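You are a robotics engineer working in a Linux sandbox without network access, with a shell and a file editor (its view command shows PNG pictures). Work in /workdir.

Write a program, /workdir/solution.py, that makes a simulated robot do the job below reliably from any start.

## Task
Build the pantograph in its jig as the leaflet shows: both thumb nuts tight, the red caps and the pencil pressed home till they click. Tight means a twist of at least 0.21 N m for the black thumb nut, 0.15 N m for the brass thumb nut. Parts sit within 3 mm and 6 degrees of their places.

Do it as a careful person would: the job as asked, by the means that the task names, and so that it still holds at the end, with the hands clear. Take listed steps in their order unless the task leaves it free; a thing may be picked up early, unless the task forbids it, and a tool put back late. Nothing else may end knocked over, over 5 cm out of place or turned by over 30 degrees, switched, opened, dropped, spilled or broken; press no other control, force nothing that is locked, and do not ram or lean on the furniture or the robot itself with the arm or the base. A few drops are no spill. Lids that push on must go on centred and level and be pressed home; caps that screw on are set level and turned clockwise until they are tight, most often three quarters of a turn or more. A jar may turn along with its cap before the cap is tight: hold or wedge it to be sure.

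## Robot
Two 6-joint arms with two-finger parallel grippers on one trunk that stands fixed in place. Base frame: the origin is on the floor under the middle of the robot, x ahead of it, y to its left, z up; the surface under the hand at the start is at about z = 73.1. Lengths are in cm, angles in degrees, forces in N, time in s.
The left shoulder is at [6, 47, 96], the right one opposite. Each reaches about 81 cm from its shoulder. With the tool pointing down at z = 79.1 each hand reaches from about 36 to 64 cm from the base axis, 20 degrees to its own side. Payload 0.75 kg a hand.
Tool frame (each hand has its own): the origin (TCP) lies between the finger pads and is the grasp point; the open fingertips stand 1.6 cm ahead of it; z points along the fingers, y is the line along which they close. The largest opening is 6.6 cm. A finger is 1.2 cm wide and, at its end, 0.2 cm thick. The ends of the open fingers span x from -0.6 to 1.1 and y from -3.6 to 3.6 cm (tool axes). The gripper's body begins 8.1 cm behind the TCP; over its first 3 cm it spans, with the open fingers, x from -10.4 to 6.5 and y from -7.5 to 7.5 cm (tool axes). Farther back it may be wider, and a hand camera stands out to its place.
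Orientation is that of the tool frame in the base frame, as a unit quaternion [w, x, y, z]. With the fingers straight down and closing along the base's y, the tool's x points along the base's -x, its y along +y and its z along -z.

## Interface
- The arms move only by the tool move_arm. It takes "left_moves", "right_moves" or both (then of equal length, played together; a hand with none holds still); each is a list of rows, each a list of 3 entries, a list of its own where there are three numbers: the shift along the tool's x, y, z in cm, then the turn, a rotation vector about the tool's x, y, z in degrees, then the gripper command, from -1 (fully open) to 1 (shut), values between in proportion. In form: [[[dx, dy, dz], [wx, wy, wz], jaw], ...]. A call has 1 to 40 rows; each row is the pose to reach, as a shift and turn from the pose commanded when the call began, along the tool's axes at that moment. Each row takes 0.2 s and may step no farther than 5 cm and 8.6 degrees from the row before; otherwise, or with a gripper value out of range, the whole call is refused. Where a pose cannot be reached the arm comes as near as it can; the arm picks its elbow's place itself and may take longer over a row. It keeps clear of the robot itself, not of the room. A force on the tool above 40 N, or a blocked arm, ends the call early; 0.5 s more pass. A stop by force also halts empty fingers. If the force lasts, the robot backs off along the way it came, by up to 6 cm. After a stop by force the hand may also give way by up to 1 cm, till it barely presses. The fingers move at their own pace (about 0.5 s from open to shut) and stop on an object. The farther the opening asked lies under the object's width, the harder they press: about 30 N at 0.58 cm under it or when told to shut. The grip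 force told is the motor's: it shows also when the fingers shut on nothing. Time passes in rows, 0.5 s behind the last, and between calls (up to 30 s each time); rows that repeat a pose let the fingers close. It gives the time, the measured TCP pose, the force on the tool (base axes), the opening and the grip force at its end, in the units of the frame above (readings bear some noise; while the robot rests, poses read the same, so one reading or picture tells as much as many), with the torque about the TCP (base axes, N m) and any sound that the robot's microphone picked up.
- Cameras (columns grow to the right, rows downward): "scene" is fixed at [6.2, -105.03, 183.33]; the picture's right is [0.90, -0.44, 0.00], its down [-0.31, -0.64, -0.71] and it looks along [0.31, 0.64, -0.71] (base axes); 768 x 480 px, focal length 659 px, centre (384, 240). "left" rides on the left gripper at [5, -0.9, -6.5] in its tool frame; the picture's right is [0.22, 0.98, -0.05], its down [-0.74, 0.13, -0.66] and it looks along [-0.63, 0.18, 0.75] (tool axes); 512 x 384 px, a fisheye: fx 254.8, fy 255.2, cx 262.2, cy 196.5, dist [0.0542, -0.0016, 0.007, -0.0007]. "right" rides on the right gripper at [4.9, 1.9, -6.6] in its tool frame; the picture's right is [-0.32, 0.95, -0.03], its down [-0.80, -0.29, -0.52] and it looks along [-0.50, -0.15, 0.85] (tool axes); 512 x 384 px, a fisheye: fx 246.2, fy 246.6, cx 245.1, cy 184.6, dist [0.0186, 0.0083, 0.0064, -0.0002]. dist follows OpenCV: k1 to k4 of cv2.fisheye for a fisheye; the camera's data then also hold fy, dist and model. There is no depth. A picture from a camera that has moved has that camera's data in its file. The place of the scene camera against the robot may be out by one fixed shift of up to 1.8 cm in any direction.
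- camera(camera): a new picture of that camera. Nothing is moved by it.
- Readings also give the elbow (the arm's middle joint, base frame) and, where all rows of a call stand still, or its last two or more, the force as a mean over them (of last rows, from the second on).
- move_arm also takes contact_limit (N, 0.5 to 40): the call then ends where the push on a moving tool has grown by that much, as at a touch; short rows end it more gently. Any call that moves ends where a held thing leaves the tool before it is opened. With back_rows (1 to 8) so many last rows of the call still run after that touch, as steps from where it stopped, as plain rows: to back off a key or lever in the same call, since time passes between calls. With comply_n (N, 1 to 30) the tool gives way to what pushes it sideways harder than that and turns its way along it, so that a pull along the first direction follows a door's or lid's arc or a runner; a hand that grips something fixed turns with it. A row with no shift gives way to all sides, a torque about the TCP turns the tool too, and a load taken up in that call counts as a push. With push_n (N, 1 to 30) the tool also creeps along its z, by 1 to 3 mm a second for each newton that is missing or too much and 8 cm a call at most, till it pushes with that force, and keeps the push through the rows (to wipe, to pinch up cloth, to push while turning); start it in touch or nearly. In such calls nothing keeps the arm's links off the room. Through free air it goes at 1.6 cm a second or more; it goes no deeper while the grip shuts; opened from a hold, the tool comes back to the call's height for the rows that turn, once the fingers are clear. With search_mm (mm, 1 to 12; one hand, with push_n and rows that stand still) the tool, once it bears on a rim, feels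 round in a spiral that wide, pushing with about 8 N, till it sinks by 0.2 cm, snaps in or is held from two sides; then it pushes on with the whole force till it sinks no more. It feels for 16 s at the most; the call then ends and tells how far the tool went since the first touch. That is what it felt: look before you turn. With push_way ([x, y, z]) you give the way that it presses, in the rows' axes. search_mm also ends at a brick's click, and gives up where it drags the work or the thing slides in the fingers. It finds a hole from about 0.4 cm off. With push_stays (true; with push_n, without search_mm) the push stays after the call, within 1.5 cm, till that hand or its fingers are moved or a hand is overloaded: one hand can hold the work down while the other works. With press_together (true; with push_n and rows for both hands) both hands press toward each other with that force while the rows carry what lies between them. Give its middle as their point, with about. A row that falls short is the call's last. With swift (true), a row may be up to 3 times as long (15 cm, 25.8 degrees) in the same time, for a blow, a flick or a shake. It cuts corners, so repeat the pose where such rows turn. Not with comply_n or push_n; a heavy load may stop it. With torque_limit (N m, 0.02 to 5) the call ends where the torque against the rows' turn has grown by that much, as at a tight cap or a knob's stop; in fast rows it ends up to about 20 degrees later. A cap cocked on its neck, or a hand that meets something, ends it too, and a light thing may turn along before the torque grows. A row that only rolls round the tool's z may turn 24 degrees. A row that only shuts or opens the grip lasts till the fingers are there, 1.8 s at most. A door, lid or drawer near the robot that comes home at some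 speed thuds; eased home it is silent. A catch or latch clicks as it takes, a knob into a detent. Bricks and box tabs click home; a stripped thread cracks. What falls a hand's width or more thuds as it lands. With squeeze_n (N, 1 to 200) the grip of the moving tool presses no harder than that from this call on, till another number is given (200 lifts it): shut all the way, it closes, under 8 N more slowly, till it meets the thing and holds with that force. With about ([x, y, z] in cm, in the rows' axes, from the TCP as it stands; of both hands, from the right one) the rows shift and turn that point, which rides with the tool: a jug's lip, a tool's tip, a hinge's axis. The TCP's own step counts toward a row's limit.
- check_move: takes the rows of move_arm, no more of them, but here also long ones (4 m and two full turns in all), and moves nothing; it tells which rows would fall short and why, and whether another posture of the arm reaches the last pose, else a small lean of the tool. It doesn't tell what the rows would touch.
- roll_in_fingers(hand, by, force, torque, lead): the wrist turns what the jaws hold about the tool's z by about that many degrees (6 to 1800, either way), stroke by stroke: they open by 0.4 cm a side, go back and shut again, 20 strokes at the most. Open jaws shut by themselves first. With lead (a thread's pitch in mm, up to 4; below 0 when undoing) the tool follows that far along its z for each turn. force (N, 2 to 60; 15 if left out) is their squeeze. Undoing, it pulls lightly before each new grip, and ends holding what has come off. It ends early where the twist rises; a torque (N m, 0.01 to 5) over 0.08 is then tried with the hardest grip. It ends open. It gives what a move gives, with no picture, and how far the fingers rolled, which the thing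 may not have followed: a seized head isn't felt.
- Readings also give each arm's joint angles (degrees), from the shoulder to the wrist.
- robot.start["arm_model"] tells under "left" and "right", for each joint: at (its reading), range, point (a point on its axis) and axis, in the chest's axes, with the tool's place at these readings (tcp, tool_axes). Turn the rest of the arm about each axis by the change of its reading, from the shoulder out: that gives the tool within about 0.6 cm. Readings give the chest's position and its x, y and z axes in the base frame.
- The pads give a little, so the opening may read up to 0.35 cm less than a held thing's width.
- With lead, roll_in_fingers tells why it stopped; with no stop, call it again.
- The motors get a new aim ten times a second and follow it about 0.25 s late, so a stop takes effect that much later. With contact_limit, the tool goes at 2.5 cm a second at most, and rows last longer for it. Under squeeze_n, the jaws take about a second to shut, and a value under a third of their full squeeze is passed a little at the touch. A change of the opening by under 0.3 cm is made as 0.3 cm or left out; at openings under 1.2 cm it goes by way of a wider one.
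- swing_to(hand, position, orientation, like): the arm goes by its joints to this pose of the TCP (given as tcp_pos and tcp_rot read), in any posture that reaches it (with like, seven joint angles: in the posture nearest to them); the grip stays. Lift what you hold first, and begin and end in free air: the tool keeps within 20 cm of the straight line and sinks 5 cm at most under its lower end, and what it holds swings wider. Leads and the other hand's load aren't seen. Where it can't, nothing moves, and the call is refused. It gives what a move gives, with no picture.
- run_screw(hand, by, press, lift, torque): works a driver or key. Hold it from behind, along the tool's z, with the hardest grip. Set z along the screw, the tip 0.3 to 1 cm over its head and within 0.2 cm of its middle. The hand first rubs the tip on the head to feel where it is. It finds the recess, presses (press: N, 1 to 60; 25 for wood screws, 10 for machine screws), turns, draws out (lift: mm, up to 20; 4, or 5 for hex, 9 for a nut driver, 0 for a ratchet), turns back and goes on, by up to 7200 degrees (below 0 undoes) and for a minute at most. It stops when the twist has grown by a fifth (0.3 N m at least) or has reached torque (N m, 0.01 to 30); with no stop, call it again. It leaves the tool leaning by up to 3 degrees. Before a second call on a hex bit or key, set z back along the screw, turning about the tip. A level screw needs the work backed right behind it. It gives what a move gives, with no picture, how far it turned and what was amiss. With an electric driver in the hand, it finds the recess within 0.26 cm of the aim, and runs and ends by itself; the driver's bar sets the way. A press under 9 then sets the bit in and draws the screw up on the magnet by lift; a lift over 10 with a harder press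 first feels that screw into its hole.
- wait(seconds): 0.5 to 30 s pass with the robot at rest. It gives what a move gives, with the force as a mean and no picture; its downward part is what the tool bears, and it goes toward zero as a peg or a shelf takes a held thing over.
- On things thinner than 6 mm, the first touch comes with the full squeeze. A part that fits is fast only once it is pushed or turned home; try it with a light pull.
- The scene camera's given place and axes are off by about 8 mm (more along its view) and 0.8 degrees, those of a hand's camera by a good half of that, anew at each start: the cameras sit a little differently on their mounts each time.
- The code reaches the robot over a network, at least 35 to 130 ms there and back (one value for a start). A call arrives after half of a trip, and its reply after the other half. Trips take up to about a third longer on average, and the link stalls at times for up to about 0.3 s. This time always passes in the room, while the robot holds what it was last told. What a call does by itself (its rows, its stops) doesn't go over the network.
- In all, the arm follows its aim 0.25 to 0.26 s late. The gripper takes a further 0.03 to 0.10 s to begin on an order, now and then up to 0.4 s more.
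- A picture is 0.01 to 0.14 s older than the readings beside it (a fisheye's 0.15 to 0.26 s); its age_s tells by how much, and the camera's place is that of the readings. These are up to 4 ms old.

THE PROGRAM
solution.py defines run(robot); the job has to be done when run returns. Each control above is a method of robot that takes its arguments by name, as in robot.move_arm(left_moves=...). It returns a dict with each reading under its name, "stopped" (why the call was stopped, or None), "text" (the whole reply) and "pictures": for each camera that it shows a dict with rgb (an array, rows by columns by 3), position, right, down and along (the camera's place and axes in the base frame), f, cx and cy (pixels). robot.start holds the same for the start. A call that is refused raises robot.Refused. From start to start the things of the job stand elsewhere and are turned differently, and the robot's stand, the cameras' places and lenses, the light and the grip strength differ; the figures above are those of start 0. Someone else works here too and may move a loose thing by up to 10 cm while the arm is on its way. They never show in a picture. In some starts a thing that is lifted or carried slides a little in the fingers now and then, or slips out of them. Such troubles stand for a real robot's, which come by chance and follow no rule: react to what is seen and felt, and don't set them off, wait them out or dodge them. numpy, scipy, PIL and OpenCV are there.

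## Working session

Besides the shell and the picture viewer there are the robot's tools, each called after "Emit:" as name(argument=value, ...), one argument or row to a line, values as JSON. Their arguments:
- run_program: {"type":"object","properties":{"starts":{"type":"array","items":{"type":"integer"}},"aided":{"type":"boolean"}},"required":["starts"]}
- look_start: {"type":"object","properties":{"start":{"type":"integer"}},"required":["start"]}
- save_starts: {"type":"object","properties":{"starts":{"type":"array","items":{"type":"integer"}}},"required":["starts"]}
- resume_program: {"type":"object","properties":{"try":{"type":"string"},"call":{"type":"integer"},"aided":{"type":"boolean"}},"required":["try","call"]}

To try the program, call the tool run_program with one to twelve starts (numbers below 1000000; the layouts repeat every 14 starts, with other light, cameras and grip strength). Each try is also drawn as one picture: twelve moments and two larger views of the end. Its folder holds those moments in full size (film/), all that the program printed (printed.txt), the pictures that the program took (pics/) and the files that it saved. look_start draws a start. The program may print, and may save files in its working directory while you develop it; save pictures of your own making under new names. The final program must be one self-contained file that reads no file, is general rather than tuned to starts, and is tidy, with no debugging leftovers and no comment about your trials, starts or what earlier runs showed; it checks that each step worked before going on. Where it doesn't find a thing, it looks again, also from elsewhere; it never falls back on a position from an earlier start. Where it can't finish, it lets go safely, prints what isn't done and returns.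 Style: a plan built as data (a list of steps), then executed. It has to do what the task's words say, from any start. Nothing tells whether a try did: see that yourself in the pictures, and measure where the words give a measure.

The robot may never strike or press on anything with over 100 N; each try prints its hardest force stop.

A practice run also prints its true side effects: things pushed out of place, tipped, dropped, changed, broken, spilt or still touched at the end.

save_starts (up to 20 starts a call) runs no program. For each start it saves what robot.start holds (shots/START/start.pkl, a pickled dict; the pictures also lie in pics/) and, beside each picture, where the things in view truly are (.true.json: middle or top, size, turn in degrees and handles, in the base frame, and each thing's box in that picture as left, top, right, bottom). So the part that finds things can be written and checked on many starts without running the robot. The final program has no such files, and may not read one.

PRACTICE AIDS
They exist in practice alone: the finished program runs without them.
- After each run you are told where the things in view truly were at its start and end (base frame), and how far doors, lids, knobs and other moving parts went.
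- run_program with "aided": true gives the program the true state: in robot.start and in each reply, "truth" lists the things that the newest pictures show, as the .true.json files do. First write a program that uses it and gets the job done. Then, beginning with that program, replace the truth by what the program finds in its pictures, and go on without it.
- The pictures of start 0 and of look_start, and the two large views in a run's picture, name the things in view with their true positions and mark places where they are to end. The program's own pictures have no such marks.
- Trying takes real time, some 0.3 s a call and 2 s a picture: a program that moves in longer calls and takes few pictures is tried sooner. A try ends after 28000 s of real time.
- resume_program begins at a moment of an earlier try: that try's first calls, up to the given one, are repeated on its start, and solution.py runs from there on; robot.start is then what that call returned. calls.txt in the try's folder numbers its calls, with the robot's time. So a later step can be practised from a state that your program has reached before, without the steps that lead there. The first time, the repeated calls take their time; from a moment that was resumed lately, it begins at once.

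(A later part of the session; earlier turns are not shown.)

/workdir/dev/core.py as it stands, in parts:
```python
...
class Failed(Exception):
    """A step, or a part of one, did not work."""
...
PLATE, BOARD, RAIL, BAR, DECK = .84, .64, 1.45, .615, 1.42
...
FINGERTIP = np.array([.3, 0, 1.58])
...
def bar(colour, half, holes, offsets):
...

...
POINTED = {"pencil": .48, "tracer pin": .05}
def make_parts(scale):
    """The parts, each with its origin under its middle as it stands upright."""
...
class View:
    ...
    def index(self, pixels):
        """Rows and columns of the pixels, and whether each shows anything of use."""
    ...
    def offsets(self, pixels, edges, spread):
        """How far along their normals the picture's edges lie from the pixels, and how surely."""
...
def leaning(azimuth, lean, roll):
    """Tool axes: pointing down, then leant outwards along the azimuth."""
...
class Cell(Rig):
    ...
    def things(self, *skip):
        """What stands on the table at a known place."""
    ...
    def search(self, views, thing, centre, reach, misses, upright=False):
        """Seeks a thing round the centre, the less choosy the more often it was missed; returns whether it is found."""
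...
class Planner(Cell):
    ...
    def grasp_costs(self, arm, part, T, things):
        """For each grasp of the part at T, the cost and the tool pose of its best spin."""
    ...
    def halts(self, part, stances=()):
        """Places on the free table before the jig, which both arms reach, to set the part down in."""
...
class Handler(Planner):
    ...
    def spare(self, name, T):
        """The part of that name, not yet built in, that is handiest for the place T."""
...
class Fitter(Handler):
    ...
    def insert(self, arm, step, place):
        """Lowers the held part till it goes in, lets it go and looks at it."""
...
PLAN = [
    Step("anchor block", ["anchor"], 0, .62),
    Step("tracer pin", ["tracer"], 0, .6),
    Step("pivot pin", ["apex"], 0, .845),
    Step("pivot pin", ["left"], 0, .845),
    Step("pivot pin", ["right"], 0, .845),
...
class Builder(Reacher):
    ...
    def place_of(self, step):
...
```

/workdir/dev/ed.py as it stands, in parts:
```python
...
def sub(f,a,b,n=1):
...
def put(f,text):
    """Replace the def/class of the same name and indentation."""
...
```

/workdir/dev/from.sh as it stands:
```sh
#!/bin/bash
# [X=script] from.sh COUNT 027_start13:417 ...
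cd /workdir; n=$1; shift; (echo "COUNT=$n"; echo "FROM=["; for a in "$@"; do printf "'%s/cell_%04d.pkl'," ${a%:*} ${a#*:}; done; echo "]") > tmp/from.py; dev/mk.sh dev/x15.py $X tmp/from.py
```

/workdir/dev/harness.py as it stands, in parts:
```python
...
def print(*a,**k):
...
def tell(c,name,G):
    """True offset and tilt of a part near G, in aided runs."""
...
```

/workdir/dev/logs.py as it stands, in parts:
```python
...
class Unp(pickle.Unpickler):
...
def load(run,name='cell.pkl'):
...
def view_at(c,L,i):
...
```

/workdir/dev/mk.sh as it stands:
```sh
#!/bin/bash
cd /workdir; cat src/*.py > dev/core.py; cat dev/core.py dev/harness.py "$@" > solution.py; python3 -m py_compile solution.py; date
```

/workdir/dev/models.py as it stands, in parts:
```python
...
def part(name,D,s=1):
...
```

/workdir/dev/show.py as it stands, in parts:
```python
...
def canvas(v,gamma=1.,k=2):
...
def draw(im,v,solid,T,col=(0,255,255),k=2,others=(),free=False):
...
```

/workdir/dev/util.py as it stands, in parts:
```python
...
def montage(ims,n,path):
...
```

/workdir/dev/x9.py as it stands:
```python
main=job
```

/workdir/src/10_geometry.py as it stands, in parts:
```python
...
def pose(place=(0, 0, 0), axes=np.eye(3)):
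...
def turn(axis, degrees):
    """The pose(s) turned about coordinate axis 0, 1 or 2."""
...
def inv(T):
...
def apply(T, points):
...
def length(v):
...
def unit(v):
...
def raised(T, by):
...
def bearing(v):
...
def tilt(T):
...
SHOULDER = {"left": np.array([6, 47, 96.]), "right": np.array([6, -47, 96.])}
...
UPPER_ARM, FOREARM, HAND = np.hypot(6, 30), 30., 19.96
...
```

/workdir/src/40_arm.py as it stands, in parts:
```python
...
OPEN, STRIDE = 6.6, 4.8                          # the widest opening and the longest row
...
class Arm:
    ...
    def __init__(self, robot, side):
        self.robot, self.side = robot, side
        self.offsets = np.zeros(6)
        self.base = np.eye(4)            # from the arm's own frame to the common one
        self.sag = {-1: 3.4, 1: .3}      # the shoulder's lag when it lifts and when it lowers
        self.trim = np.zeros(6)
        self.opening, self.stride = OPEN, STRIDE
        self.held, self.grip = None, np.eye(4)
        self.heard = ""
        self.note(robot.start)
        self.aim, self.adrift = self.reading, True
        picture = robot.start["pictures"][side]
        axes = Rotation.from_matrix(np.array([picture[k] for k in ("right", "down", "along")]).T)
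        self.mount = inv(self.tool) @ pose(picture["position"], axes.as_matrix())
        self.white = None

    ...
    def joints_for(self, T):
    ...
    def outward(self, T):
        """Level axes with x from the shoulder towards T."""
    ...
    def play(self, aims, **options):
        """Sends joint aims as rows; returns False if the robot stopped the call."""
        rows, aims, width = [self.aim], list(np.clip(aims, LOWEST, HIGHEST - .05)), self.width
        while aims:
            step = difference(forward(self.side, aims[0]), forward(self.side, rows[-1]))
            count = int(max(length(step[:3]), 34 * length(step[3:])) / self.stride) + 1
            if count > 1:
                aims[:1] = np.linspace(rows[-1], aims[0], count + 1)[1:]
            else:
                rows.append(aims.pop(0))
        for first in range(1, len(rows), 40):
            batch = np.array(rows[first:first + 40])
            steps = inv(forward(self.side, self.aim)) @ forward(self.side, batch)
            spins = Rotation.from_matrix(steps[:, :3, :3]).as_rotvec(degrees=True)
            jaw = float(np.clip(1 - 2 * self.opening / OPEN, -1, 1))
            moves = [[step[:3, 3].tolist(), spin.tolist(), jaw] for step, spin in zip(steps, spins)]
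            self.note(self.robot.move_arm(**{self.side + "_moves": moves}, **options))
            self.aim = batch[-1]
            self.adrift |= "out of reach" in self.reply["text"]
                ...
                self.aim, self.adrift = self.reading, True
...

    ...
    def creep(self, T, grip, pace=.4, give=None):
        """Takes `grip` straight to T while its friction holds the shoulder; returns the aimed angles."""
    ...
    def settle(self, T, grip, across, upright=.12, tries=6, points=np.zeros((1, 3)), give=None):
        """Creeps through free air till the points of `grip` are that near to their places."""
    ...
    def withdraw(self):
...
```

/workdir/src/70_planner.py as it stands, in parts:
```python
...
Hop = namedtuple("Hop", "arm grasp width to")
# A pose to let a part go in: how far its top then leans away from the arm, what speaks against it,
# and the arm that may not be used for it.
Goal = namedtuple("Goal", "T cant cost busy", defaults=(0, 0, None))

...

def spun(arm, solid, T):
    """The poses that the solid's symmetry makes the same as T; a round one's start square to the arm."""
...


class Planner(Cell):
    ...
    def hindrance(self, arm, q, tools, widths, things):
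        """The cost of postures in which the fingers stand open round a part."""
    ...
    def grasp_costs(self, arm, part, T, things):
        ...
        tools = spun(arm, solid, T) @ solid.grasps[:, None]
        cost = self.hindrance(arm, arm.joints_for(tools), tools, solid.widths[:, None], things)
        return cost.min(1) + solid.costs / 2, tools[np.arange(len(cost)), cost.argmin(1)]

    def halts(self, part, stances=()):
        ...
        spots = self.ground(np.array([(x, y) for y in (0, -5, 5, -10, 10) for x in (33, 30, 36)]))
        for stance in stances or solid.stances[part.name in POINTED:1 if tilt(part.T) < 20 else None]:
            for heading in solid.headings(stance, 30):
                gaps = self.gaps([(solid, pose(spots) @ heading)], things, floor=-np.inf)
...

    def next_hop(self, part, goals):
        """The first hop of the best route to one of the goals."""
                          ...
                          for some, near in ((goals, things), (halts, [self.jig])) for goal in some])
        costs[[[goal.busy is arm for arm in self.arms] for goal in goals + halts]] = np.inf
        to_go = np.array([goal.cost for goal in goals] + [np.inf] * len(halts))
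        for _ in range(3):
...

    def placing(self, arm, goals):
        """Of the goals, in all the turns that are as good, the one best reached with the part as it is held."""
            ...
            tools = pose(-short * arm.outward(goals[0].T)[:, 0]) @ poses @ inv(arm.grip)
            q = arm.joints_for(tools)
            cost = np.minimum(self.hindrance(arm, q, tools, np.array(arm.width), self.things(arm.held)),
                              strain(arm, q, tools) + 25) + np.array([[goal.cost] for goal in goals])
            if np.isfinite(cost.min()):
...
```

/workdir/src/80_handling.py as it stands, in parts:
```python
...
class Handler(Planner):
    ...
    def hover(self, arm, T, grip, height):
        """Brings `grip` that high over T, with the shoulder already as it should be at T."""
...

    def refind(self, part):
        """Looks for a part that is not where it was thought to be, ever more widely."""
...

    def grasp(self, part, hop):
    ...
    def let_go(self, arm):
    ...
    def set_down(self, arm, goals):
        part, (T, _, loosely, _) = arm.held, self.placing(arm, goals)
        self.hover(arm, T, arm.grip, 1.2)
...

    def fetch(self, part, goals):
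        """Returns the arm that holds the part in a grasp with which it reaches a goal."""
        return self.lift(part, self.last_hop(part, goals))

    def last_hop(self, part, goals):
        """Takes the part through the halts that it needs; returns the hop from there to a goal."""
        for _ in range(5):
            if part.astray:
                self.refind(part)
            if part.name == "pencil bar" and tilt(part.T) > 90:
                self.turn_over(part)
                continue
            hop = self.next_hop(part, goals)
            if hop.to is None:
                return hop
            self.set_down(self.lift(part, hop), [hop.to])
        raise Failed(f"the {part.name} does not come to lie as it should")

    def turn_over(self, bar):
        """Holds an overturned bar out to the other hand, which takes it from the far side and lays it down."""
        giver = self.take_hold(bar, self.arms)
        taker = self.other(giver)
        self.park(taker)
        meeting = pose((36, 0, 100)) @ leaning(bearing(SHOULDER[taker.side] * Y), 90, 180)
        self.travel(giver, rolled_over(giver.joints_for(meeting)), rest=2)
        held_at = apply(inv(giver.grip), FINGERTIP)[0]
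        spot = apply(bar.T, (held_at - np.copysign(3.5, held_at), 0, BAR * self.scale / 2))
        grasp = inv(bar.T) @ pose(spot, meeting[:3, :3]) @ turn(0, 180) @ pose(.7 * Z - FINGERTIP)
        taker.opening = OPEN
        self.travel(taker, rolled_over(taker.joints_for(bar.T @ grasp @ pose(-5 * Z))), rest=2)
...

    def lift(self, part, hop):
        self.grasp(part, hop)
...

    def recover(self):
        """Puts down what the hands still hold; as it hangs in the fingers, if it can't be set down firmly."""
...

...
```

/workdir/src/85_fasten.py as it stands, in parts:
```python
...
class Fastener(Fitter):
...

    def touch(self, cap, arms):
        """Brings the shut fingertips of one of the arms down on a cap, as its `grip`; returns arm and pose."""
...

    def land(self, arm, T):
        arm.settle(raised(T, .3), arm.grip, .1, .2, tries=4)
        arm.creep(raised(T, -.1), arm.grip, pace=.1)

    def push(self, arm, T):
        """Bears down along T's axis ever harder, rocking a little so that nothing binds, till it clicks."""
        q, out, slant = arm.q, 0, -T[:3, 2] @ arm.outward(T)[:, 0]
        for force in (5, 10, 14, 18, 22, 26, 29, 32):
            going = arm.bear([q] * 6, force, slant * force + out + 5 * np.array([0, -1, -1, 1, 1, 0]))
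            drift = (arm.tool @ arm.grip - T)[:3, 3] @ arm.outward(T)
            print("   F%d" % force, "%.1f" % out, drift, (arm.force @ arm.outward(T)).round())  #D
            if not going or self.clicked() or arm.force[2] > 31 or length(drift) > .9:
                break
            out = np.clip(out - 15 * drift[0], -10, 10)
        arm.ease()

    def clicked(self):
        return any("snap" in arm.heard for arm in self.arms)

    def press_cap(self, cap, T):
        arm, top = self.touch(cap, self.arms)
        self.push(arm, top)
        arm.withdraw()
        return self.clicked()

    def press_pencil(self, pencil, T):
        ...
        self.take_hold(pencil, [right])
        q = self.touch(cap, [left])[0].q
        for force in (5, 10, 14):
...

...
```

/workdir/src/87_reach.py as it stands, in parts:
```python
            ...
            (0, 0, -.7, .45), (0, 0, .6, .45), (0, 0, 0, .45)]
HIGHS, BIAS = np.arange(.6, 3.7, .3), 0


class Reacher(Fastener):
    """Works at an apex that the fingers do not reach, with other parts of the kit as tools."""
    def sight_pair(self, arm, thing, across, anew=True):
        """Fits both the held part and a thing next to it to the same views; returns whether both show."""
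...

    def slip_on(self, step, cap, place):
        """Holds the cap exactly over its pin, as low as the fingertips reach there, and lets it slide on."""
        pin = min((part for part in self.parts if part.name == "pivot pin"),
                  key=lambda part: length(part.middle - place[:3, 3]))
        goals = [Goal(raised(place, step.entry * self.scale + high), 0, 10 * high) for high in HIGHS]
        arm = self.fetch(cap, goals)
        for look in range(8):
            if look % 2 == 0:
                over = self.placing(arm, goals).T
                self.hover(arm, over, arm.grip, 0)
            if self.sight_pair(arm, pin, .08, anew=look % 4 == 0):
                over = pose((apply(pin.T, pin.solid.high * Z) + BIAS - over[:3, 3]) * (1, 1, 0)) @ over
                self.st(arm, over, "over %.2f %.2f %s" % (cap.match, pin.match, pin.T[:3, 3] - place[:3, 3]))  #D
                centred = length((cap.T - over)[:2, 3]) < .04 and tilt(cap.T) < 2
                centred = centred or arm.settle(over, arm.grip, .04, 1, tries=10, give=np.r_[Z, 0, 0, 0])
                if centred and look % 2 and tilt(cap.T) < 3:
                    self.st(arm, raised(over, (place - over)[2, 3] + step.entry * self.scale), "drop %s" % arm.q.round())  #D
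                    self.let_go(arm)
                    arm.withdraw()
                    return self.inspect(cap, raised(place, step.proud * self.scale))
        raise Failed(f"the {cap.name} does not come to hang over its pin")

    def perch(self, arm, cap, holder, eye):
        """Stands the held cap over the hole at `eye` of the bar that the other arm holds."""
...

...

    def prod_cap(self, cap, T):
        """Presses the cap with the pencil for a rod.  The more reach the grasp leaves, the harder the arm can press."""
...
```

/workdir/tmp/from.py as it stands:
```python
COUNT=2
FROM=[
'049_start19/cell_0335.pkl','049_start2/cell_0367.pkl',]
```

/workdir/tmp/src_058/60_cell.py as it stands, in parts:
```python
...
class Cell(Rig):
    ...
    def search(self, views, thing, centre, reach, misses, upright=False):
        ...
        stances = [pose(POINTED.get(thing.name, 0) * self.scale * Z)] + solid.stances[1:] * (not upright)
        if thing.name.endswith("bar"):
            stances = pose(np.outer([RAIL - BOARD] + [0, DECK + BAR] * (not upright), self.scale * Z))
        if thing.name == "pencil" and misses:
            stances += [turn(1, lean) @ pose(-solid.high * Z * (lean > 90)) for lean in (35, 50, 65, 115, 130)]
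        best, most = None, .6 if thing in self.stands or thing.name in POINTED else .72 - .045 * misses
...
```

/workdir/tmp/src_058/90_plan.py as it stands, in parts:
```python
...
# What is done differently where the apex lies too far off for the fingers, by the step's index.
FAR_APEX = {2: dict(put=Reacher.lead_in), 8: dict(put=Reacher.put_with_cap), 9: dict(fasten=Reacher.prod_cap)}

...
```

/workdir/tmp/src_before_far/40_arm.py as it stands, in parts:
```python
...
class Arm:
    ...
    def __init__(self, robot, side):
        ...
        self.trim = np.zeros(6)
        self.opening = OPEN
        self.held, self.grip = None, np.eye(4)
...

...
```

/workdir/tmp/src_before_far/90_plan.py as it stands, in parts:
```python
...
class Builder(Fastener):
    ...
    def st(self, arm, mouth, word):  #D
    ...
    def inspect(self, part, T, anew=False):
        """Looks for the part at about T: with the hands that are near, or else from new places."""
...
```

```bash
cd /workdir && python3 dev/sn.py 058_start19 -1 2>&1 | tail -3; grep -i "pencil bar\|long" runs/058_start19/printed.txt | tail -5 | cut -c1-300
```

```text
   TROUBLE ['apex', 'pencil'] no grasp takes the pencil bar to its place
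   TROUBLE ['apex', 'pencil'] no grasp takes the pencil bar to its place
   TROUBLE ['apex', 'pencil'] no grasp takes the pencil bar to its place
   TROUBLE ['apex', 'pencil'] no grasp takes the pencil bar to its place
Stopped: no grasp takes the pencil bar to its place
```

```bash
cd /workdir && cat dev/logs.py | head -30; python3 dev/sn.py 058_start19 "pencil bar" | cut -c1-600; python3 dev/sn.py 058_start2 "anchor bar" | cut -c1-600; sed -n '/^class View/,$p' src/30_vision.py | grep -n "def \|^class "; sed -n '/^def fit/,/^def [a-z]*_score/p' src/30_vision.py | head -60
```

```text
from show import *
import glob,json,time,sys
class Tap:
    def __setstate__(s,d): pass
class Unp(pickle.Unpickler):
    def find_class(s,m,n): return globals()[n] if n in globals() and not m.startswith(('numpy','scipy','builtins')) else super().find_class(m,n)
class Stub:
    def camera(s,**k): return s.r
def load(run,name='cell.pkl'):
    d=glob.glob('/workdir/runs/'+run)[-1]
    n,c=Unp(open(d+'/'+name,'rb')).load(); return n,c,pickle.load(open(d+'/log.pkl','rb'))
def view_at(c,L,i):
    j=max(j for j in range(i) if L[j][0]!='camera' and isinstance(L[j][2],dict) and 'left_tcp_pos' in L[j][2])
    for a in c.arms: a.note(L[j][2])
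    c.robot=Stub(); c.robot.r=L[i][2]
    return c.picture(c.arms[L[i][1]['camera']=='right'])
def views(c,L,n,side): return [view_at(c,L,i) for i in range(n+1,len(L)) if L[i][0]=='camera' and L[i][1]['camera']==side]
def ortho(v,T,xs,ys,res=20):
    g=np.stack(np.meshgrid(np.arange(*xs,1/res),np.arange(*ys,1/res)[::-1],[0.]),-1)[:,:,0]
    return np.uint8(np.clip(cv2.remap(v.image,np.float32(v.project(g.reshape(-1,3),T)).reshape(*g.shape[:2],2),None,cv2.INTER_CUBIC),0,255))[...,::-1].copy()
49 n319 grasp  0.86
37 n256 grasp  0.90 | 38 n267 in_hand NO  0.32 | 39 n267 in_hand  0.81 | 40 n271 in_hand  0.76 | 41 n271 in_hand  0.76 | 42 n286 grasp  0.90
1:class View:
4:    def __init__(self, picture, T):
20:    def balance(self, white):
27:    def pixels_of(self, rays):
31:    def cover(self, rays):
34:    def dull(self, rays, colour):
38:    def project(self, points, T=np.eye(4)):
46:    def unproject(self, pixels):
52:    def on_level(self, z, rays=None):
57:    def index(self, pixels):
64:    def edges(self, solid, T, others=(), spacing=2.5):
86:    def offsets(self, pixels, edges, spread):
102:    def ridge(self, width):
118:def colour_score(views, solid, poses):
128:def edge_score(views, solid, poses, width, others=(), within=np.inf):
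142:def grope(views, thing, others=()):
156:def fit(views, loose, fixed, starts=None, spreads=(2, 1.4, 1, .8)):
200:def blobs(view, colour):
208:def rough_jig(view, jig, guesses, slack):
222:    def misfit(step, guess):
def fit(views, loose, fixed, starts=None, spreads=(2, 1.4, 1, .8)):
    """Moves the cameras and the loose things, within their slack, onto the pictures' edges.

    Returns the information matrix of the steps, the loose things' first.
    """
    movers, things = list(loose) + list(views), list(loose) + list(fixed)
    beliefs = [thing.T for thing in loose] + [view.reckoned for view in views]
    firmness = [np.linalg.inv(t.slack @ t.slack.T + np.diag(WOBBLE / 10)**2) for t in loose]
    firmness += [np.diag(view.slack**-2.) for view in views]
    for thing, T in zip(loose, starts or ()):
        thing.T = T
    for round_, spread in enumerate(spreads):
        H, pull = np.zeros((6 * len(movers),) * 2), np.zeros(6 * len(movers))
        for k, (mover, belief, firm) in enumerate(zip(movers, beliefs, firmness)):
            H[6 * k:6 * k + 6, 6 * k:6 * k + 6] = firm
            pull[6 * k:6 * k + 6] = firm @ difference(belief, mover.T)
        if round_ % 2 == 0:
            shown = {(view, thing): view.edges(thing.solid, thing.T, [t for t in things if t is not thing])
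                     for view in views for thing in things if thing in loose or thing.name == "jig"}
        weights = {thing: [] for _, thing in shown}
        for (view, thing), edges in shown.items():
            if not len(edges.points):
                continue
            points = apply(thing.T, edges.points)
            pixels = view.project(points)
            slope = np.stack([((view.project(points + d / 1e3) - pixels) * edges.normals).sum(1)
                              for d in (X, Y, Z)], 1) * 1e3
            offset, weight = view.offsets(pixels, edges, spread)
            weights[thing].extend(weight)
            weight = weight * np.where(edges.crowded, .15, 1) / spread**2
            A = np.zeros((len(points), len(movers), 6))
            for mover, sign in ((view, -1), (thing, 1)):
                if mover in movers:
                    A[:, movers.index(mover)] = sign * np.c_[slope, np.cross(points - mover.T[:3, 3], slope)]
            A = A.reshape(len(points), -1)
            H += A.T @ (A * weight[:, None])
            pull += A.T @ (weight * offset)
        for mover, step in zip(movers, np.linalg.solve(H, pull).reshape(-1, 6)):
            mover.T = nudge(mover.T, step)
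    for thing, weight in weights.items():
        thing.seen, thing.match = len(weight), sum(weight) / (len(weight) + 2)
    return H


def blobs(view, colour):
    """The patches of a colour, largest first, as masks over view.rays."""
    at, shown = view.index(view.grid)
    mask = np.uint8(shown & (likeness(view.tint[at], COLOURS[colour]) > .5))
    _, labels, stats, _ = cv2.connectedComponentsWithStats(mask, connectivity=4)
    return [labels.ravel() == 1 + k for k in np.argsort(-stats[1:, 4]) if stats[1 + k, 4] > 15]


def rough_jig(view, jig, guesses, slack):
    """The jig's pose, to some millimetres, from where the picture is green and where white."""
    patches = blobs(view, "plate")
    if not patches:
        return None
    at, shown = view.index(view.grid)
    bare = shown & (likeness(view.tint[at], COLOURS["table"]) > .3)
    green = patches[0].reshape(bare.shape)
```

```bash
cd /workdir && cat > tmp/t50.py <<'E'
import sys; sys.path.insert(0,'/workdir/dev')
from logs import *
np.set_printoptions(precision=2,suppress=True,linewidth=200)
for run,cp,name in (('058_start2','cell_0254.pkl','anchor bar'),('058_start19','cell_0317.pkl','pencil bar')):
    n,c,L=load(run,cp)
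    idx=[i for i in range(n,len(L)) if L[i][0]=='camera'][-4:]
    V=[view_at(c,L,i) for i in idx]
    p=[p for p in c.parts if p.name==name][0]
    at={'anchor bar':(36.3,-3.6,73),'pencil bar':(44.1,21.3,74)}[name]
    print(c.search(V,p,np.array(at),8,0),p.T[:3,3],bearing(p.T[:3,0]),tilt(p.T),c.table,p.match)
    for i in idx[-1:]:
        print([ (t['name'],t['centre'],t.get('tilt'),t.get('turn')) for t in L[i][2].get('truth',[]) if 'bar' in t['name']])
    ims=[]
    for v in V:
        im=canvas(v,.8,1); draw(im,v,p.solid,p.T,k=1); ims.append(im)
    montage(ims,2,'/workdir/tmp/m_%s.png'%run)
    for a in c.arms:
        k=c.grasp_costs(a,p,p.T,c.things(p))[0]; print(a.side,np.isfinite(k).sum(),k.min())
    print([(g.T[:2,3].round(),bearing(g.T[:3,0]).round()) for g in c.halts(p)])
    c.robot=None
    for a in c.arms: a.robot=None
    pickle.dump(c,open('/workdir/tmp/st_%s.pkl'%run,'wb'))
E
python3 tmp/t50.py
```

```text
True [36.8  -3.68 72.42] 121.33080980578382 11.098922024969177 72.55193935702353 0.5382065572017711
[('anchor bar', [36.3, -3.6, 73.5], 90, None), ('pencil bar', [39.0, 33.6, 75.0], 0, None), ('short bar', [34.3, 28.6, 74.3], 0, None), ('short bar', [36.5, 24.1, 74.3], 0, None)]
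left 0 inf
right 0 inf
[(array([33., -5.]), np.float64(60.0)), (array([33.,  0.]), np.float64(90.0)), (array([33.,  0.]), np.float64(120.0)), (array([33., -5.]), np.float64(-120.0)), (array([33.,  0.]), np.float64(-90.0)), (array([33.,  0.]), np.float64(-60.0))]Traceback (most recent call last):
  File "/workdir/tmp/t50.py", line 10, in <module>
    print(c.search(V,p,np.array(at),8,0),p.T[:3,3],bearing(p.T[:3,0]),tilt(p.T),c.table,p.match)
                                         ~~~^^^^^^
TypeError: 'NoneType' object is not subscriptable
```

```bash
cd /workdir && sed -i 's/np.array(at),8,0)/np.array(at),8,2)/' tmp/t50.py && python3 tmp/t50.py | tail -5 | cut -c1-400
```

```text
True [36.8  -3.68 72.42] 121.33080980578382 11.098922024969177 72.55193935702353 0.5382065572017711
[('anchor bar', [36.3, -3.6, 73.5], 90, None), ('pencil bar', [39.0, 33.6, 75.0], 0, None), ('short bar', [34.3, 28.6, 74.3], 0, None), ('short bar', [36.5, 24.1, 74.3], 0, None)]
left 0 inf
right 0 inf
[(array([33., -5.]), np.float64(60.0)), (array([33.,  0.]), np.float64(90.0)), (array([33.,  0.]), np.float64(120.0)), (array([33., -5.]), np.float64(-120.0)), (array([33.,  0.]), np.float64(-90.0)), (array([33.,  0.]), np.float64(-60.0))]Traceback (most recent call last):
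  File "/workdir/tmp/t50.py", line 10, in <module>
    print(c.search(V,p,np.array(at),8,2),p.T[:3,3],bearing(p.T[:3,0]),tilt(p.T),c.table,p.match)
                                         ~~~^^^^^^
TypeError: 'NoneType' object is not subscriptable
```

View /workdir/tmp/m_058_start2.png

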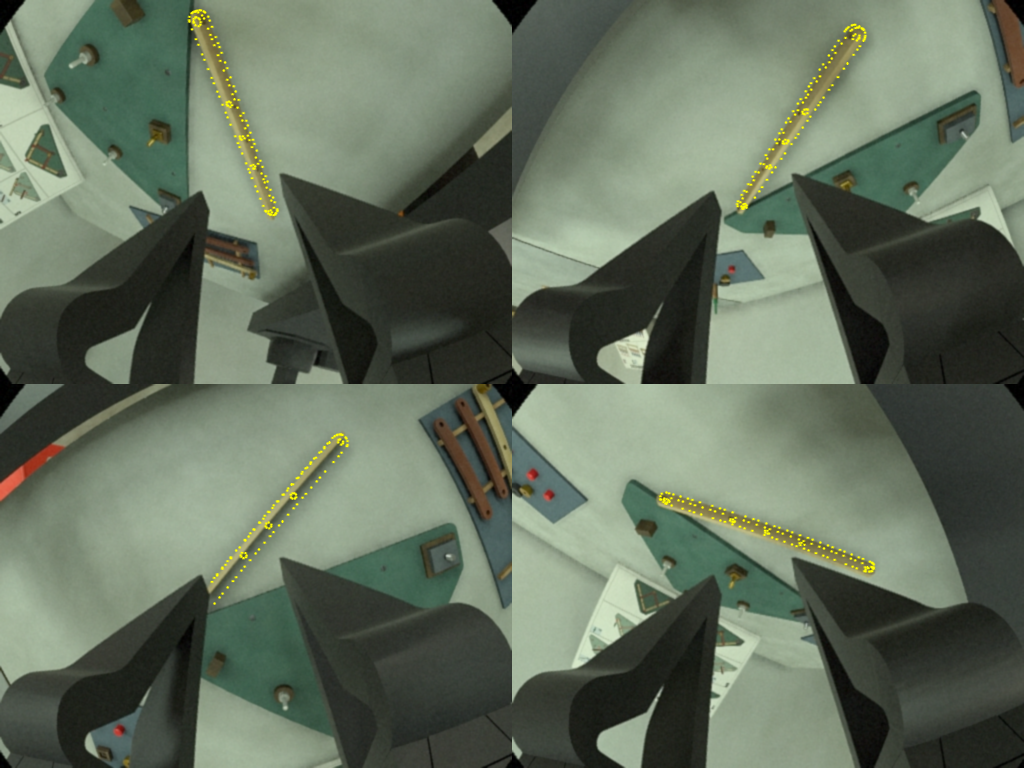

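```bash
cd /workdir && cat > tmp/t51.py <<'E'
import sys; sys.path.insert(0,'/workdir/dev')
from logs import *
n,c,L=load('058_start19','cell_0317.pkl')
idx=[i for i in range(n,len(L)) if L[i][0]=='camera']; print(idx,c.table)
for i in idx[-4:]: print([ (t['name'],t['centre'],t.get('tilt'),t.get('size')) for t in L[i][2].get('truth',[]) if 'pencil bar' in t['name']])
V=[view_at(c,L,i) for i in idx[-4:]]
montage([canvas(v,.8,1) for v in V],2,'/workdir/tmp/m.png')
E
python3 tmp/t51.py
```

```text
[317, 319, 330, 332, 334, 336, 338, 340, 342, 344, 346, 348, 350, 352, 354, 356, 358, 360] 72.56299869834665
[('pencil bar', [44.1, 21.3, 74.9], 91, [29.2, 1.9, 2.0])]
[('pencil bar', [44.1, 21.3, 74.9], 91, [29.2, 1.9, 2.0])]
[('pencil bar', [44.1, 21.3, 74.9], 91, [29.2, 1.9, 2.0])]
[('pencil bar', [44.1, 21.3, 74.9], 91, [29.2, 1.9, 2.0])]
```

View /workdir/tmp/m.png

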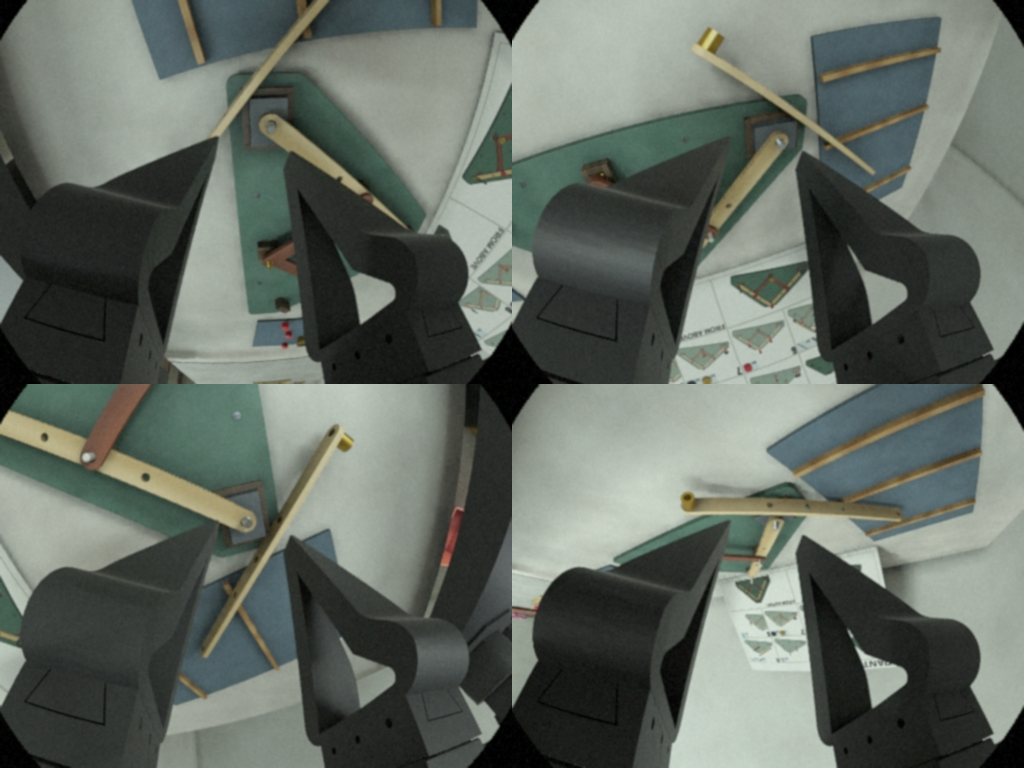

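```bash
cd /workdir && cat > tmp/e.py <<'E'
import sys,re; sys.path.insert(0,'/workdir/dev')
from ed import *
# move touch/land to Handler
p='/workdir/src/85_fasten.py'; s=open(p).read()
a=s.index('    def touch('); b=s.index('    def push(')
open(p,'w').write(s[:a]+s[b:])
sub('src/80_handling.py','''    def refind(self, part):''','''    def land(self, arm, T):
        arm.settle(raised(T, .3), arm.grip, .1, .2, tries=4)
        arm.creep(raised(T, -.1), arm.grip, pace=.1)

    def touch(self, point, arms, *touched):
        """Brings the shut fingertips of one of the arms down on a point, as its `grip`; returns arm and pose."""
        top, leans, choices = pose(point), np.arange(0, 68, 1.5), []
        tips = FINGERTIP + np.outer(leans > 0, .4 * X)
        for arm, short in itertools.product(arms, (0, .2, .4, .6)):
            spot = pose(-short * arm.outward(top)[:, 0]) @ top
            tools = spot @ leaning(bearing(point - SHOULDER[arm.side]), leans, 0) @ pose(-tips)
            q = arm.joints_for(tools)
            costs = self.hindrance(arm, q, tools, np.array(0.), self.things(*touched)) + 40 * short**2
            costs += np.fmax(q[:, 1] - arm.offsets[1] - 66, 0)**2
            choices.append((costs.min(), arm, tools[costs.argmin()], spot))
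        cost, arm, tool, spot = min(choices, key=lambda choice: choice[0])
        if not np.isfinite(cost):
            raise Failed("no fingertip gets at the part")
        arm.opening, arm.grip = 0, inv(tool) @ spot
        self.hover(arm, spot, arm.grip, 1.5)
        self.land(arm, spot)
        print("   touch", arm.side, arm.q.round(1), (arm.tool @ arm.grip - top)[:3, 3] @ arm.outward(top))  #D
        return arm, spot

    def refind(self, part):''')
sub('src/85_fasten.py','self.touch(cap, self.arms)','self.touch(cap.top, self.arms, cap)')
sub('src/85_fasten.py','self.touch(cap, [left])','self.touch(cap.top, [left], cap)')
put('src/80_handling.py','''
    def last_hop(self, part, goals):
        """Takes the part through the halts that it needs; returns the hop from there to a goal."""
        for _ in range(6):
            if part.astray:
                self.refind(part)
            if part.name.endswith("bar") and abs(tilt(part.T) - 90) < 30:
                self.topple(part)
            elif part.name == "pencil bar" and tilt(part.T) > 90:
                self.turn_over(part)
            else:
                hop = self.next_hop(part, goals)
                if hop.to is None:
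                    return hop
                self.set_down(self.lift(part, hop), [hop.to])
        raise Failed(f"the {part.name} does not come to lie as it should")

    def topple(self, bar):
        """Tips a bar that stands on its edge over onto its underside."""
        face = unit(bar.T[:3, 2] * (1, 1, 0))
        arm, spot = self.touch(bar.T[:3, 3] + 2 * face + .6 * Z, self.arms)
        bar.astray = True
        arm.creep(pose(-2.5 * face) @ spot, arm.grip, pace=.15)
        arm.withdraw()
''')
# fold last_hop into fetch
p='/workdir/src/80_handling.py'; s=open(p).read()
a=s.index('        return self.lift(part, self.last_hop'); b=s.index('        for _ in range(6):\n            if part.astray')
s=s[:a]+s[b:]
s=s.replace('''                hop = self.next_hop(part, goals)
                if hop.to is None:
                    return hop
                self.set_down(self.lift(part, hop), [hop.to])
''','''                hop = self.next_hop(part, goals)
                self.grasp(part, hop)
                hop.arm.creep(raised(part.T, 4.6 if part.name == "pencil" else 1.5), hop.arm.grip)
                if hop.to is None:
                    return hop.arm
                self.set_down(hop.arm, [hop.to])
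''')
a=s.index('    def lift('); b=s.index('    def recover(')
open(p,'w').write(s[:a]+s[b:])
sub('src/60_cell.py','''        if thing.name.endswith("bar"):
            stances = pose(np.outer([RAIL - BOARD] + [0, DECK + BAR] * (not upright), self.scale * Z))
''','''        if thing.name.endswith("bar"):
            ways = [(RAIL - BOARD, 0)] + [(0, 0), (DECK + BAR, 0), (1, 90), (1.9, 90)] * (not upright)
            stances = [raised(turn(0, roll), high * self.scale) for high, roll in ways]
''')
sub('src/70_planner.py','''        cost = self.hindrance(arm, arm.joints_for(tools), tools, solid.widths[:, None], things)
''','''        q = arm.joints_for(tools)
        cost = self.hindrance(arm, q, tools, solid.widths[:, None], things) + (3 * max(solid.radius - 5, 0) * nod(q))**2
''')
sub('src/70_planner.py','''def spun(arm''','''def nod(q):
    """By how many radians the tool tips as it rises by a cm with the shoulder still."""
    forearm, wrist = np.radians(q[..., 1] + q[..., 2]), np.radians(np.fmax(abs(q[..., 4]), 5))
    return np.nan_to_num(abs(np.cos(forearm)) / np.sin(wrist) / HAND)


def spun(arm''')
sub('src/70_planner.py','''        for stance in stances or solid.stances[part.name in POINTED:1 if tilt(part.T) < 20 else None]:
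''','''        stays_upright = tilt(part.T) < 20 and part.name != "red cap"
        for stance in stances or solid.stances[part.name in POINTED:1 if stays_upright else None]:
''')
sub('src/70_planner.py','''# A pose to let a part go in: how far its top then leans away from the arm, what speaks against it,
# and the arm that may not be used for it.
Goal = namedtuple("Goal", "T cant cost busy", defaults=(0, 0, None))''','''# A pose to let a part go in, how far its top then leans away from the arm, and what speaks against it.
Goal = namedtuple("Goal", "T cant cost", defaults=(0, 0))''')
sub('src/70_planner.py','''        costs[[[goal.busy is arm for arm in self.arms] for goal in goals + halts]] = np.inf
''','')
sub('src/80_handling.py','(T, _, loosely, _)','(T, _, loosely)')
p='/workdir/src/87_reach.py'; s=open(p).read()
a=s.index('    def perch('); b=s.index('    def prod_cap(')
open(p,'w').write((s[:a]+s[b:]).replace("HIGHS, BIAS = np.arange(.6, 3.7, .3), 0\n",""))
put('src/87_reach.py','''
    def slip_on(self, step, cap, place):
        """Holds the cap exactly over its pin, as low as the fingertips reach there, and lets it slide on."""
        pin = min((part for part in self.parts if part.name == "pivot pin"),
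                  key=lambda part: length(part.middle - place[:3, 3]))
        goals = [Goal(raised(place, step.entry * self.scale + high), 0, 8 * high) for high in np.arange(.2, 3.5, .2)]
        arm = self.fetch(cap, goals)
        for look in range(8):
            if look % 2 == 0:
                over = self.placing(arm, goals).T
                self.hover(arm, over, arm.grip, 0)
            if self.sight_pair(arm, pin, .08, anew=look % 4 == 0):
                over = pose((pin.top - over[:3, 3]) * (1, 1, 0)) @ over
                self.st(arm, over, "over %.2f %.2f %s" % (cap.match, pin.match, pin.top - place[:3, 3]))  #D
                centred = length((cap.T - over)[:2, 3]) < .04 and tilt(cap.T) < 2
                centred = centred or arm.settle(over, arm.grip, .04, 1, tries=10, give=np.r_[Z, 0, 0, 0])
                if centred and look % 2 and tilt(cap.T) < 3:
                    self.st(arm, raised(over, (place - over)[2, 3] + step.entry * self.scale), "drop %s %s" % (arm.q.round(), tell(self, "pivot cap", place)))  #D
                    self.let_go(arm)
                    arm.withdraw()
                    return self.inspect(cap, raised(place, step.proud * self.scale))
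        raise Failed(f"the {cap.name} does not come to hang over its pin")
''')
sub('src/90_plan.py','8: dict(put=Reacher.put_with_cap), 9: dict(fasten','9: dict(put=Reacher.slip_on, fasten')
sub('src/40_arm.py','self.opening, self.stride = OPEN, STRIDE','self.opening = OPEN')
sub('src/40_arm.py','/ self.stride)','/ STRIDE)')
E
python3 tmp/e.py; sed -n '/^class Thing/,/^class /p' src/*.py | head -40; grep -n "PITCHES\|^FINGER\b\|^FINGERTIP" src/*.py; grep -n "self.lift\|last_hop\|solid.high \* Z" src/*.py
```

```text
class Thing:
    """Something on the table: its solid, where it is believed to be, and how surely."""

    def __init__(self, name, solid, T):
        self.name, self.solid, self.T = name, solid, T
        self.slack = np.zeros((6, 6))    # maps six unit errors to a step (see nudge)
        self.match = 0.                  # the share of its edges that the last pictures showed
        self.seen = 0                    # how many edge points were in view there
        self.astray = T is None          # it has to be looked for
        self.sought = None               # where it was last looked for
        self.fast, self.built, self.setbacks = False, False, 0

    @property
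    def middle(self):
        return self.sought if self.T is None else apply(self.T, self.solid.middle)

    def hides(self, eye, points, grow=-.01):
        back = inv(self.T)
        return self.solid.hides(apply(back, eye), apply(back, points), grow)


def likeness(tint, wanted):
    """From 0 to 1, how well measured tints agree with (middle, spread) pairs."""
    wanted = np.asarray(wanted)
    return 1 / (1 + ((((tint - wanted[..., 0, :]) / wanted[..., 1, :])**2).sum(-1) / 5)**2)


class View:
src/20_solids.py:117:FINGER = Solid([("black", np.vstack([box((-.13, .8), (0, .2), (1.5, 1.58)),
src/20_solids.py:157:PITCHES = np.r_[-180:-30:15, -30:70:5, 70:110:10, 120:180:15]
src/20_solids.py:158:FINGERTIP = np.array([.3, 0, 1.58])
src/20_solids.py:177:            for angle in hold.bearings for depth, cost in hold.depths.items() for pitch in PITCHES)))
src/60_cell.py:252:            stances += [turn(1, lean) @ pose(-solid.high * Z * (lean > 90)) for lean in (35, 50, 65, 115, 130)]
src/60_cell.py:278:                thing.T = max(thing.T, thing.T @ pose(solid.high * Z) @ turn(0, 180),
src/87_reach.py:108:                top = pose(apply(cap.T, cap.solid.high * Z), top[:3, :3])
```

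```bash
cd /workdir && cat > tmp/e.py <<'E'
import sys,re; sys.path.insert(0,'/workdir/dev')
from ed import *
sub('src/30_vision.py','''    def hides(self, eye, points, grow=-.01):
        back''','''    @property
    def top(self):
        return apply(self.T, self.solid.high * Z)

    def hides(self, eye, points, grow=-.01):
        back''')
sub('src/87_reach.py','apply(cap.T, cap.solid.high * Z)','cap.top')
E
python3 tmp/e.py; dev/mk.sh dev/x9.py; sed -i 's/np.array(at),8,2)/np.array(at)+(3,3,0),12,0)/' tmp/t50.py; time python3 tmp/t50.py | grep -v "^\[(array" | cut -c1-200; ls runs/058_start5/ runs/058_start16 runs/058_start33| grep cell | tr '\n' ' '; grep -h "pencil bar \[" runs/058_start*/trace.txt
```

```text
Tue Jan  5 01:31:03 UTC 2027
True [36.22 -4.04 73.39] 121.0599708870115 89.9259018964357 72.55193935702353 0.8557194444744121
[('anchor bar', [36.3, -3.6, 73.5], 90, None), ('pencil bar', [39.0, 33.6, 75.0], 0, None), ('short bar', [34.3, 28.6, 74.3], 0, None), ('short bar', [36.5, 24.1, 74.3], 0, None)]
left 0 inf
right 0 inf
True [45.25 20.48 74.94] -127.11632070350748 90.51667473681809 72.56299869834665 0.7626755209867736
[('anchor bar', [56.2, 8.1, 75.1], 0, None), ('pencil bar', [44.1, 21.3, 74.9], 91, None), ('short bar', [51.1, 3.5, 75.7], 0, None), ('short bar', [51.6, -5.4, 75.1], 0, None)]
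left 0 inf
right 0 inf
cell_0076.pkl cell_0109.pkl cell_0131.pkl cell_0194.pkl cell_0229.pkl cell_0247.pkl cell_0374.pkl cell_0414.pkl cell_0460.pkl cell_0078.pkl cell_0112.pkl cell_0233.pkl cell_0300.pkl cell_0322.pkl cell_0340.pkl cell_0363.pkl cell_0392.pkl cell_0428.pkl cell_0076.pkl cell_0111.pkl cell_0137.pkl cell_0200.pkl cell_0219.pkl cell_0241.pkl cell_0264.pkl cell_0286.pkl cell_0318.pkl 460 pencil bar ['apex', 'pencil']
317 pencil bar ['apex', 'pencil']
375 pencil bar ['apex', 'pencil']
428 pencil bar ['apex', 'pencil']
318 pencil bar ['apex', 'pencil']
real	0m10.585s
user	0m10.676s
sys	0m0.313s
```

```bash
cd /workdir && cat > tmp/t52.py <<'E'
import sys; sys.path.insert(0,'/workdir/dev')
from logs import *
np.set_printoptions(precision=2,suppress=True,linewidth=200)
for run,cp in (('049_start2',367),('058_start5',460),('058_start16',428),('058_start19',317),('058_start30',375),('058_start33',318)):
    n,c=Unp(open('/workdir/runs/%s/cell_%04d.pkl'%(run,cp),'rb')).load(); S=make_parts(c.scale)
    for p in c.parts: p.solid=S[p.name]
    b=c.spare('pencil bar',np.eye(4)); b.T=c.place_of(PLAN[8]); b.built=True
    st=PLAN[9]; place=c.place_of(st); cap=c.spare('red cap',place); print(run,[tilt(p.T).round() for p in c.parts if p.name=='red cap'],len(cap.solid.stances))
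    goals=[Goal(raised(place, st.entry * c.scale + high), 0, 8 * high) for high in np.arange(.2, 3.5, .2)]
    for k in range(3):
        t=time.time()
        try: h=c.next_hop(cap,goals)
        except Failed as e: print(e); break
        print('  ',h.arm.side,'pitch',round(180-tilt(h.grasp)),apply(h.grasp,FINGERTIP),h.arm.joints_for(cap.T@h.grasp).round(),h.to and (h.to.T[:3,3],tilt(h.to.T)),'%.1fs'%(time.time()-t))
        if h.to is None:
            a=h.arm; a.held,a.grip,a.width=cap,inv(h.grasp),h.width; g=c.placing(a,goals); print('    h',g.cost/8,a.joints_for(g.T@h.grasp)-a.offsets); break
        cap.T=h.to.T
E
python3 tmp/t52.py
```

```text
049_start2 [np.float64(1.0), np.float64(1.0), np.float64(0.0)] 3
   right pitch 55 [ 0.08 -0.13  0.98] [ 31.  67.  53. -58.  74. 117.] (array([33.35,  0.61, 73.34]), np.float64(90.0)) 0.8s
   left pitch 70 [-0.18  0.    1.02] [-67.  67.  39.  16.  86.  50.] None 0.7s
    h 2.4000000000000004 [-36.63  69.96  45.31  -1.41  -3.26   4.59]Traceback (most recent call last):
  File "/workdir/tmp/t52.py", line 5, in <module>
    n,c=Unp(open('/workdir/runs/%s/cell_%04d.pkl'%(run,cp),'rb')).load(); S=make_parts(c.scale)
            ~~~~^^^^^^^^^^^^^^^^^^^^^^^^^^^^^^^^^^^^^^^^^^^^^^^^
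FileNotFoundError: [Errno 2] No such file or directory: '/workdir/runs/058_start5/cell_0460.pkl'
```

```bash
cd /workdir && grep "pencil bar \[" runs/058_start*/trace.txt; sed -i "s/('058_start5',460),('058_start16',428),('058_start19',317),('058_start30',375),('058_start33',318)/('058_start5',318),('058_start16',460),('058_start19',317),('058_start30',375),('058_start33',428)/" tmp/t52.py; python3 tmp/t52.py | sed 's/np.float64//g' | cut -c1-160
```

```text
runs/058_start16/trace.txt:460 pencil bar ['apex', 'pencil']
runs/058_start19/trace.txt:317 pencil bar ['apex', 'pencil']
runs/058_start30/trace.txt:375 pencil bar ['apex', 'pencil']
runs/058_start33/trace.txt:428 pencil bar ['apex', 'pencil']
runs/058_start5/trace.txt:318 pencil bar ['apex', 'pencil']
049_start2 [(1.0), (1.0), (0.0)] 3
   right pitch 55 [ 0.08 -0.13  0.98] [ 31.  67.  53. -58.  74. 117.] (array([33.35,  0.61, 73.34]), (90.0)) 0.8s
   left pitch 70 [-0.18  0.    1.02] [-67.  67.  39.  16.  86.  50.] None 0.7s
    h 2.4000000000000004 [-36.63  69.96  45.31  -1.41  -3.26   4.59]
058_start5 [(0.0), (1.0), (0.0)] 3
   right pitch 50 [0.02 0.15 0.99] [   4.   46.   98.   71.   52. -134.] (array([32.37,  0.36, 73.48]), (90.0)) 1.0s
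   right pitch 65 [-0.18  0.    1.04] [50. 58. 60. 26. 69. 69.] None 0.9s
    h 1.0 [36.76 70.   44.06 -0.55  1.32  4.02]
058_start16 [(0.0), (0.0), (0.0)] 3
   right pitch 55 [ 0.05 -0.15  0.98] [ 31.  67.  53. -58.  75. 118.] (array([33.35,  0.61, 73.36]), (90.0)) 0.9s
   left pitch 70 [-0.18  0.    1.02] [-67.  67.  39.  16.  86.  50.] None 0.8s
    h 2.4000000000000004 [-36.63  69.88  45.39  -1.66  -3.25   4.92]
058_start19 [(1.0), (1.0), (0.0)] 3
   right pitch 50 [0.1  0.11 1.  ] [   4.   46.   97.   71.   53. -134.] (array([32.37,  0.36, 73.36]), (90.0)) 1.0s
   right pitch 65 [-0.18  0.    1.04] [50. 58. 60. 26. 69. 69.] None 0.8s
    h 1.2 [36.79 69.76 44.04 -1.55  1.53  4.75]
058_start30 [(0.0), (0.0), (0.0)] 3
   right pitch 55 [-0.01 -0.16  0.98] [ 31.  68.  53. -58.  75. 118.] (array([33.35,  0.61, 73.38]), (90.0)) 0.9s
   left pitch 65 [0.   0.   1.09] [-71.  61.  56.  30.  73.  34.] None 0.7s
    h 1.8 [-36.61  69.92  42.78   5.17   4.35  -1.72]
058_start33 [(1.0), (1.0), (0.0)] 3
   right pitch 50 [-0.03  0.15  0.99] [   4.   46.   98.   71.   52. -133.] (array([32.37,  0.36, 73.47]), (90.0)) 0.9s
   right pitch 65 [-0.18  0.    1.04] [50. 58. 60. 26. 69. 69.] None 0.7s
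    h 1.0 [36.78 69.88 44.22 -1.82  1.27  4.97]
```

```bash
cd /workdir && sed -i 's/0, 8 \* high)/0, 5 * high)/' src/87_reach.py && dev/from.sh 7 049_start2:367
```

```text
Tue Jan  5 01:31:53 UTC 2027
```

Emit:
resume_program(
  try="049_start2",
  call=367,
  aided=true,
)

```text
start 2: the program ran to its end; ended at 5021 s after 2649 calls; force stops 3, the hardest at 44 N; side effects: none; picture: runs/060_start2/film.png
truly, at the start (base frame, cm): anchor block middle [72.4, -33.1, 74.6], turned -126.0 degrees; tracer pin middle [64.0, -43.3, 74.8], turned 71.0 degrees; pivot pin middle [58.9, -31.7, 74.9], turned 148.0 degrees; pivot pin middle [56.5, -32.9, 74.9], turned 11.0 degrees; pivot pin middle [54.4, -37.7, 74.9], turned -144.0 degrees; anchor bar middle [37.9, 40.2, 74.3], turned 179.0 degrees; pencil bar middle [39.0, 33.6, 75.0], turned -171.0 degrees; short bar middle [34.3, 28.6, 74.3], turned 15.0 degrees; short bar middle [36.4, 24.0, 74.3], turned -161.0 degrees; black thumb nut middle [69.0, -41.1, 73.9], turned -176.0 degrees; brass thumb nut middle [66.1, -38.1, 73.9], turned -10.0 degrees; pivot cap middle [62.3, -32.7, 73.8], turned -97.0 degrees; pivot cap middle [58.9, -35.9, 73.8], turned -167.0 degrees; pivot cap middle [57.3, -41.3, 73.8], turned -101.0 degrees; green pencil middle [70.0, -45.6, 77.7], turned 159.0 degrees; parts board middle [64.3, -37.1, 75.0], turned -111.0 degrees
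truly, at the end (base frame, cm): anchor block middle [46.4, 17.1, 74.9], turned -87.0 degrees; tracer pin middle [47.2, 0.1, 75.1], turned 89.0 degrees; pivot pin middle [56.9, 9.2, 75.2], turned 65.0 degrees; anchor bar middle [57.0, 9.2, 75.1], turned -37.0 degrees; pencil bar middle [57.8, -7.8, 76.4], turned -138.0 degrees; short bar middle [52.1, 4.8, 75.7], turned -137.0 degrees; short bar middle [52.5, -3.8, 75.1], turned -37.0 degrees; black thumb nut middle [68.9, -41.1, 73.9], turned -177.0 degrees; brass thumb nut middle [47.2, 0.1, 76.7], turned 172.0 degrees; pivot cap middle [67.6, 1.2, 76.7], turned -87.0 degrees; pivot cap middle [56.9, 9.2, 76.7], turned -19.0 degrees; pivot cap middle [57.8, -7.8, 76.7], turned -68.0 degrees; green pencil middle [32.2, 1.3, 73.2], turned 34.0 degrees; leaflet middle [83.9, 7.0, 86.2], turned -84.0 degrees; parts board middle [40.9, 33.7, 73.3], turned -72.0 degrees; parts board middle [64.2, -37.1, 75.0], turned -111.0 degrees
   TROUBLE ['apex', 'pencil'] the pencil bar slipped from the fingers
   TROUBLE ['apex', 'pencil'] the pencil bar slipped from the fingers
   TROUBLE ['apex'] the red cap does not sit as it should
   TROUBLE ['tracer'] the brass thumb nut does not sit as it should
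   TROUBLE ['tracer'] the brass thumb nut does not sit as it should
   TROUBLE ['tracer'] the brass thumb nut does not sit as it should
   TROUBLE ['tracer'] the brass thumb nut does not sit as it should
   TROUBLE ['tracer'] the brass thumb nut does not sit as it should
   TROUBLE ['tracer'] the brass thumb nut does not sit as it should
   TROUBLE ['tracer'] the brass thumb nut does not sit as it should
   TROUBLE ['tracer'] the brass thumb nut does not sit as it should
CRASH Failed('the brass thumb nut does not sit as it should') [('carry_out', 2167)]
```

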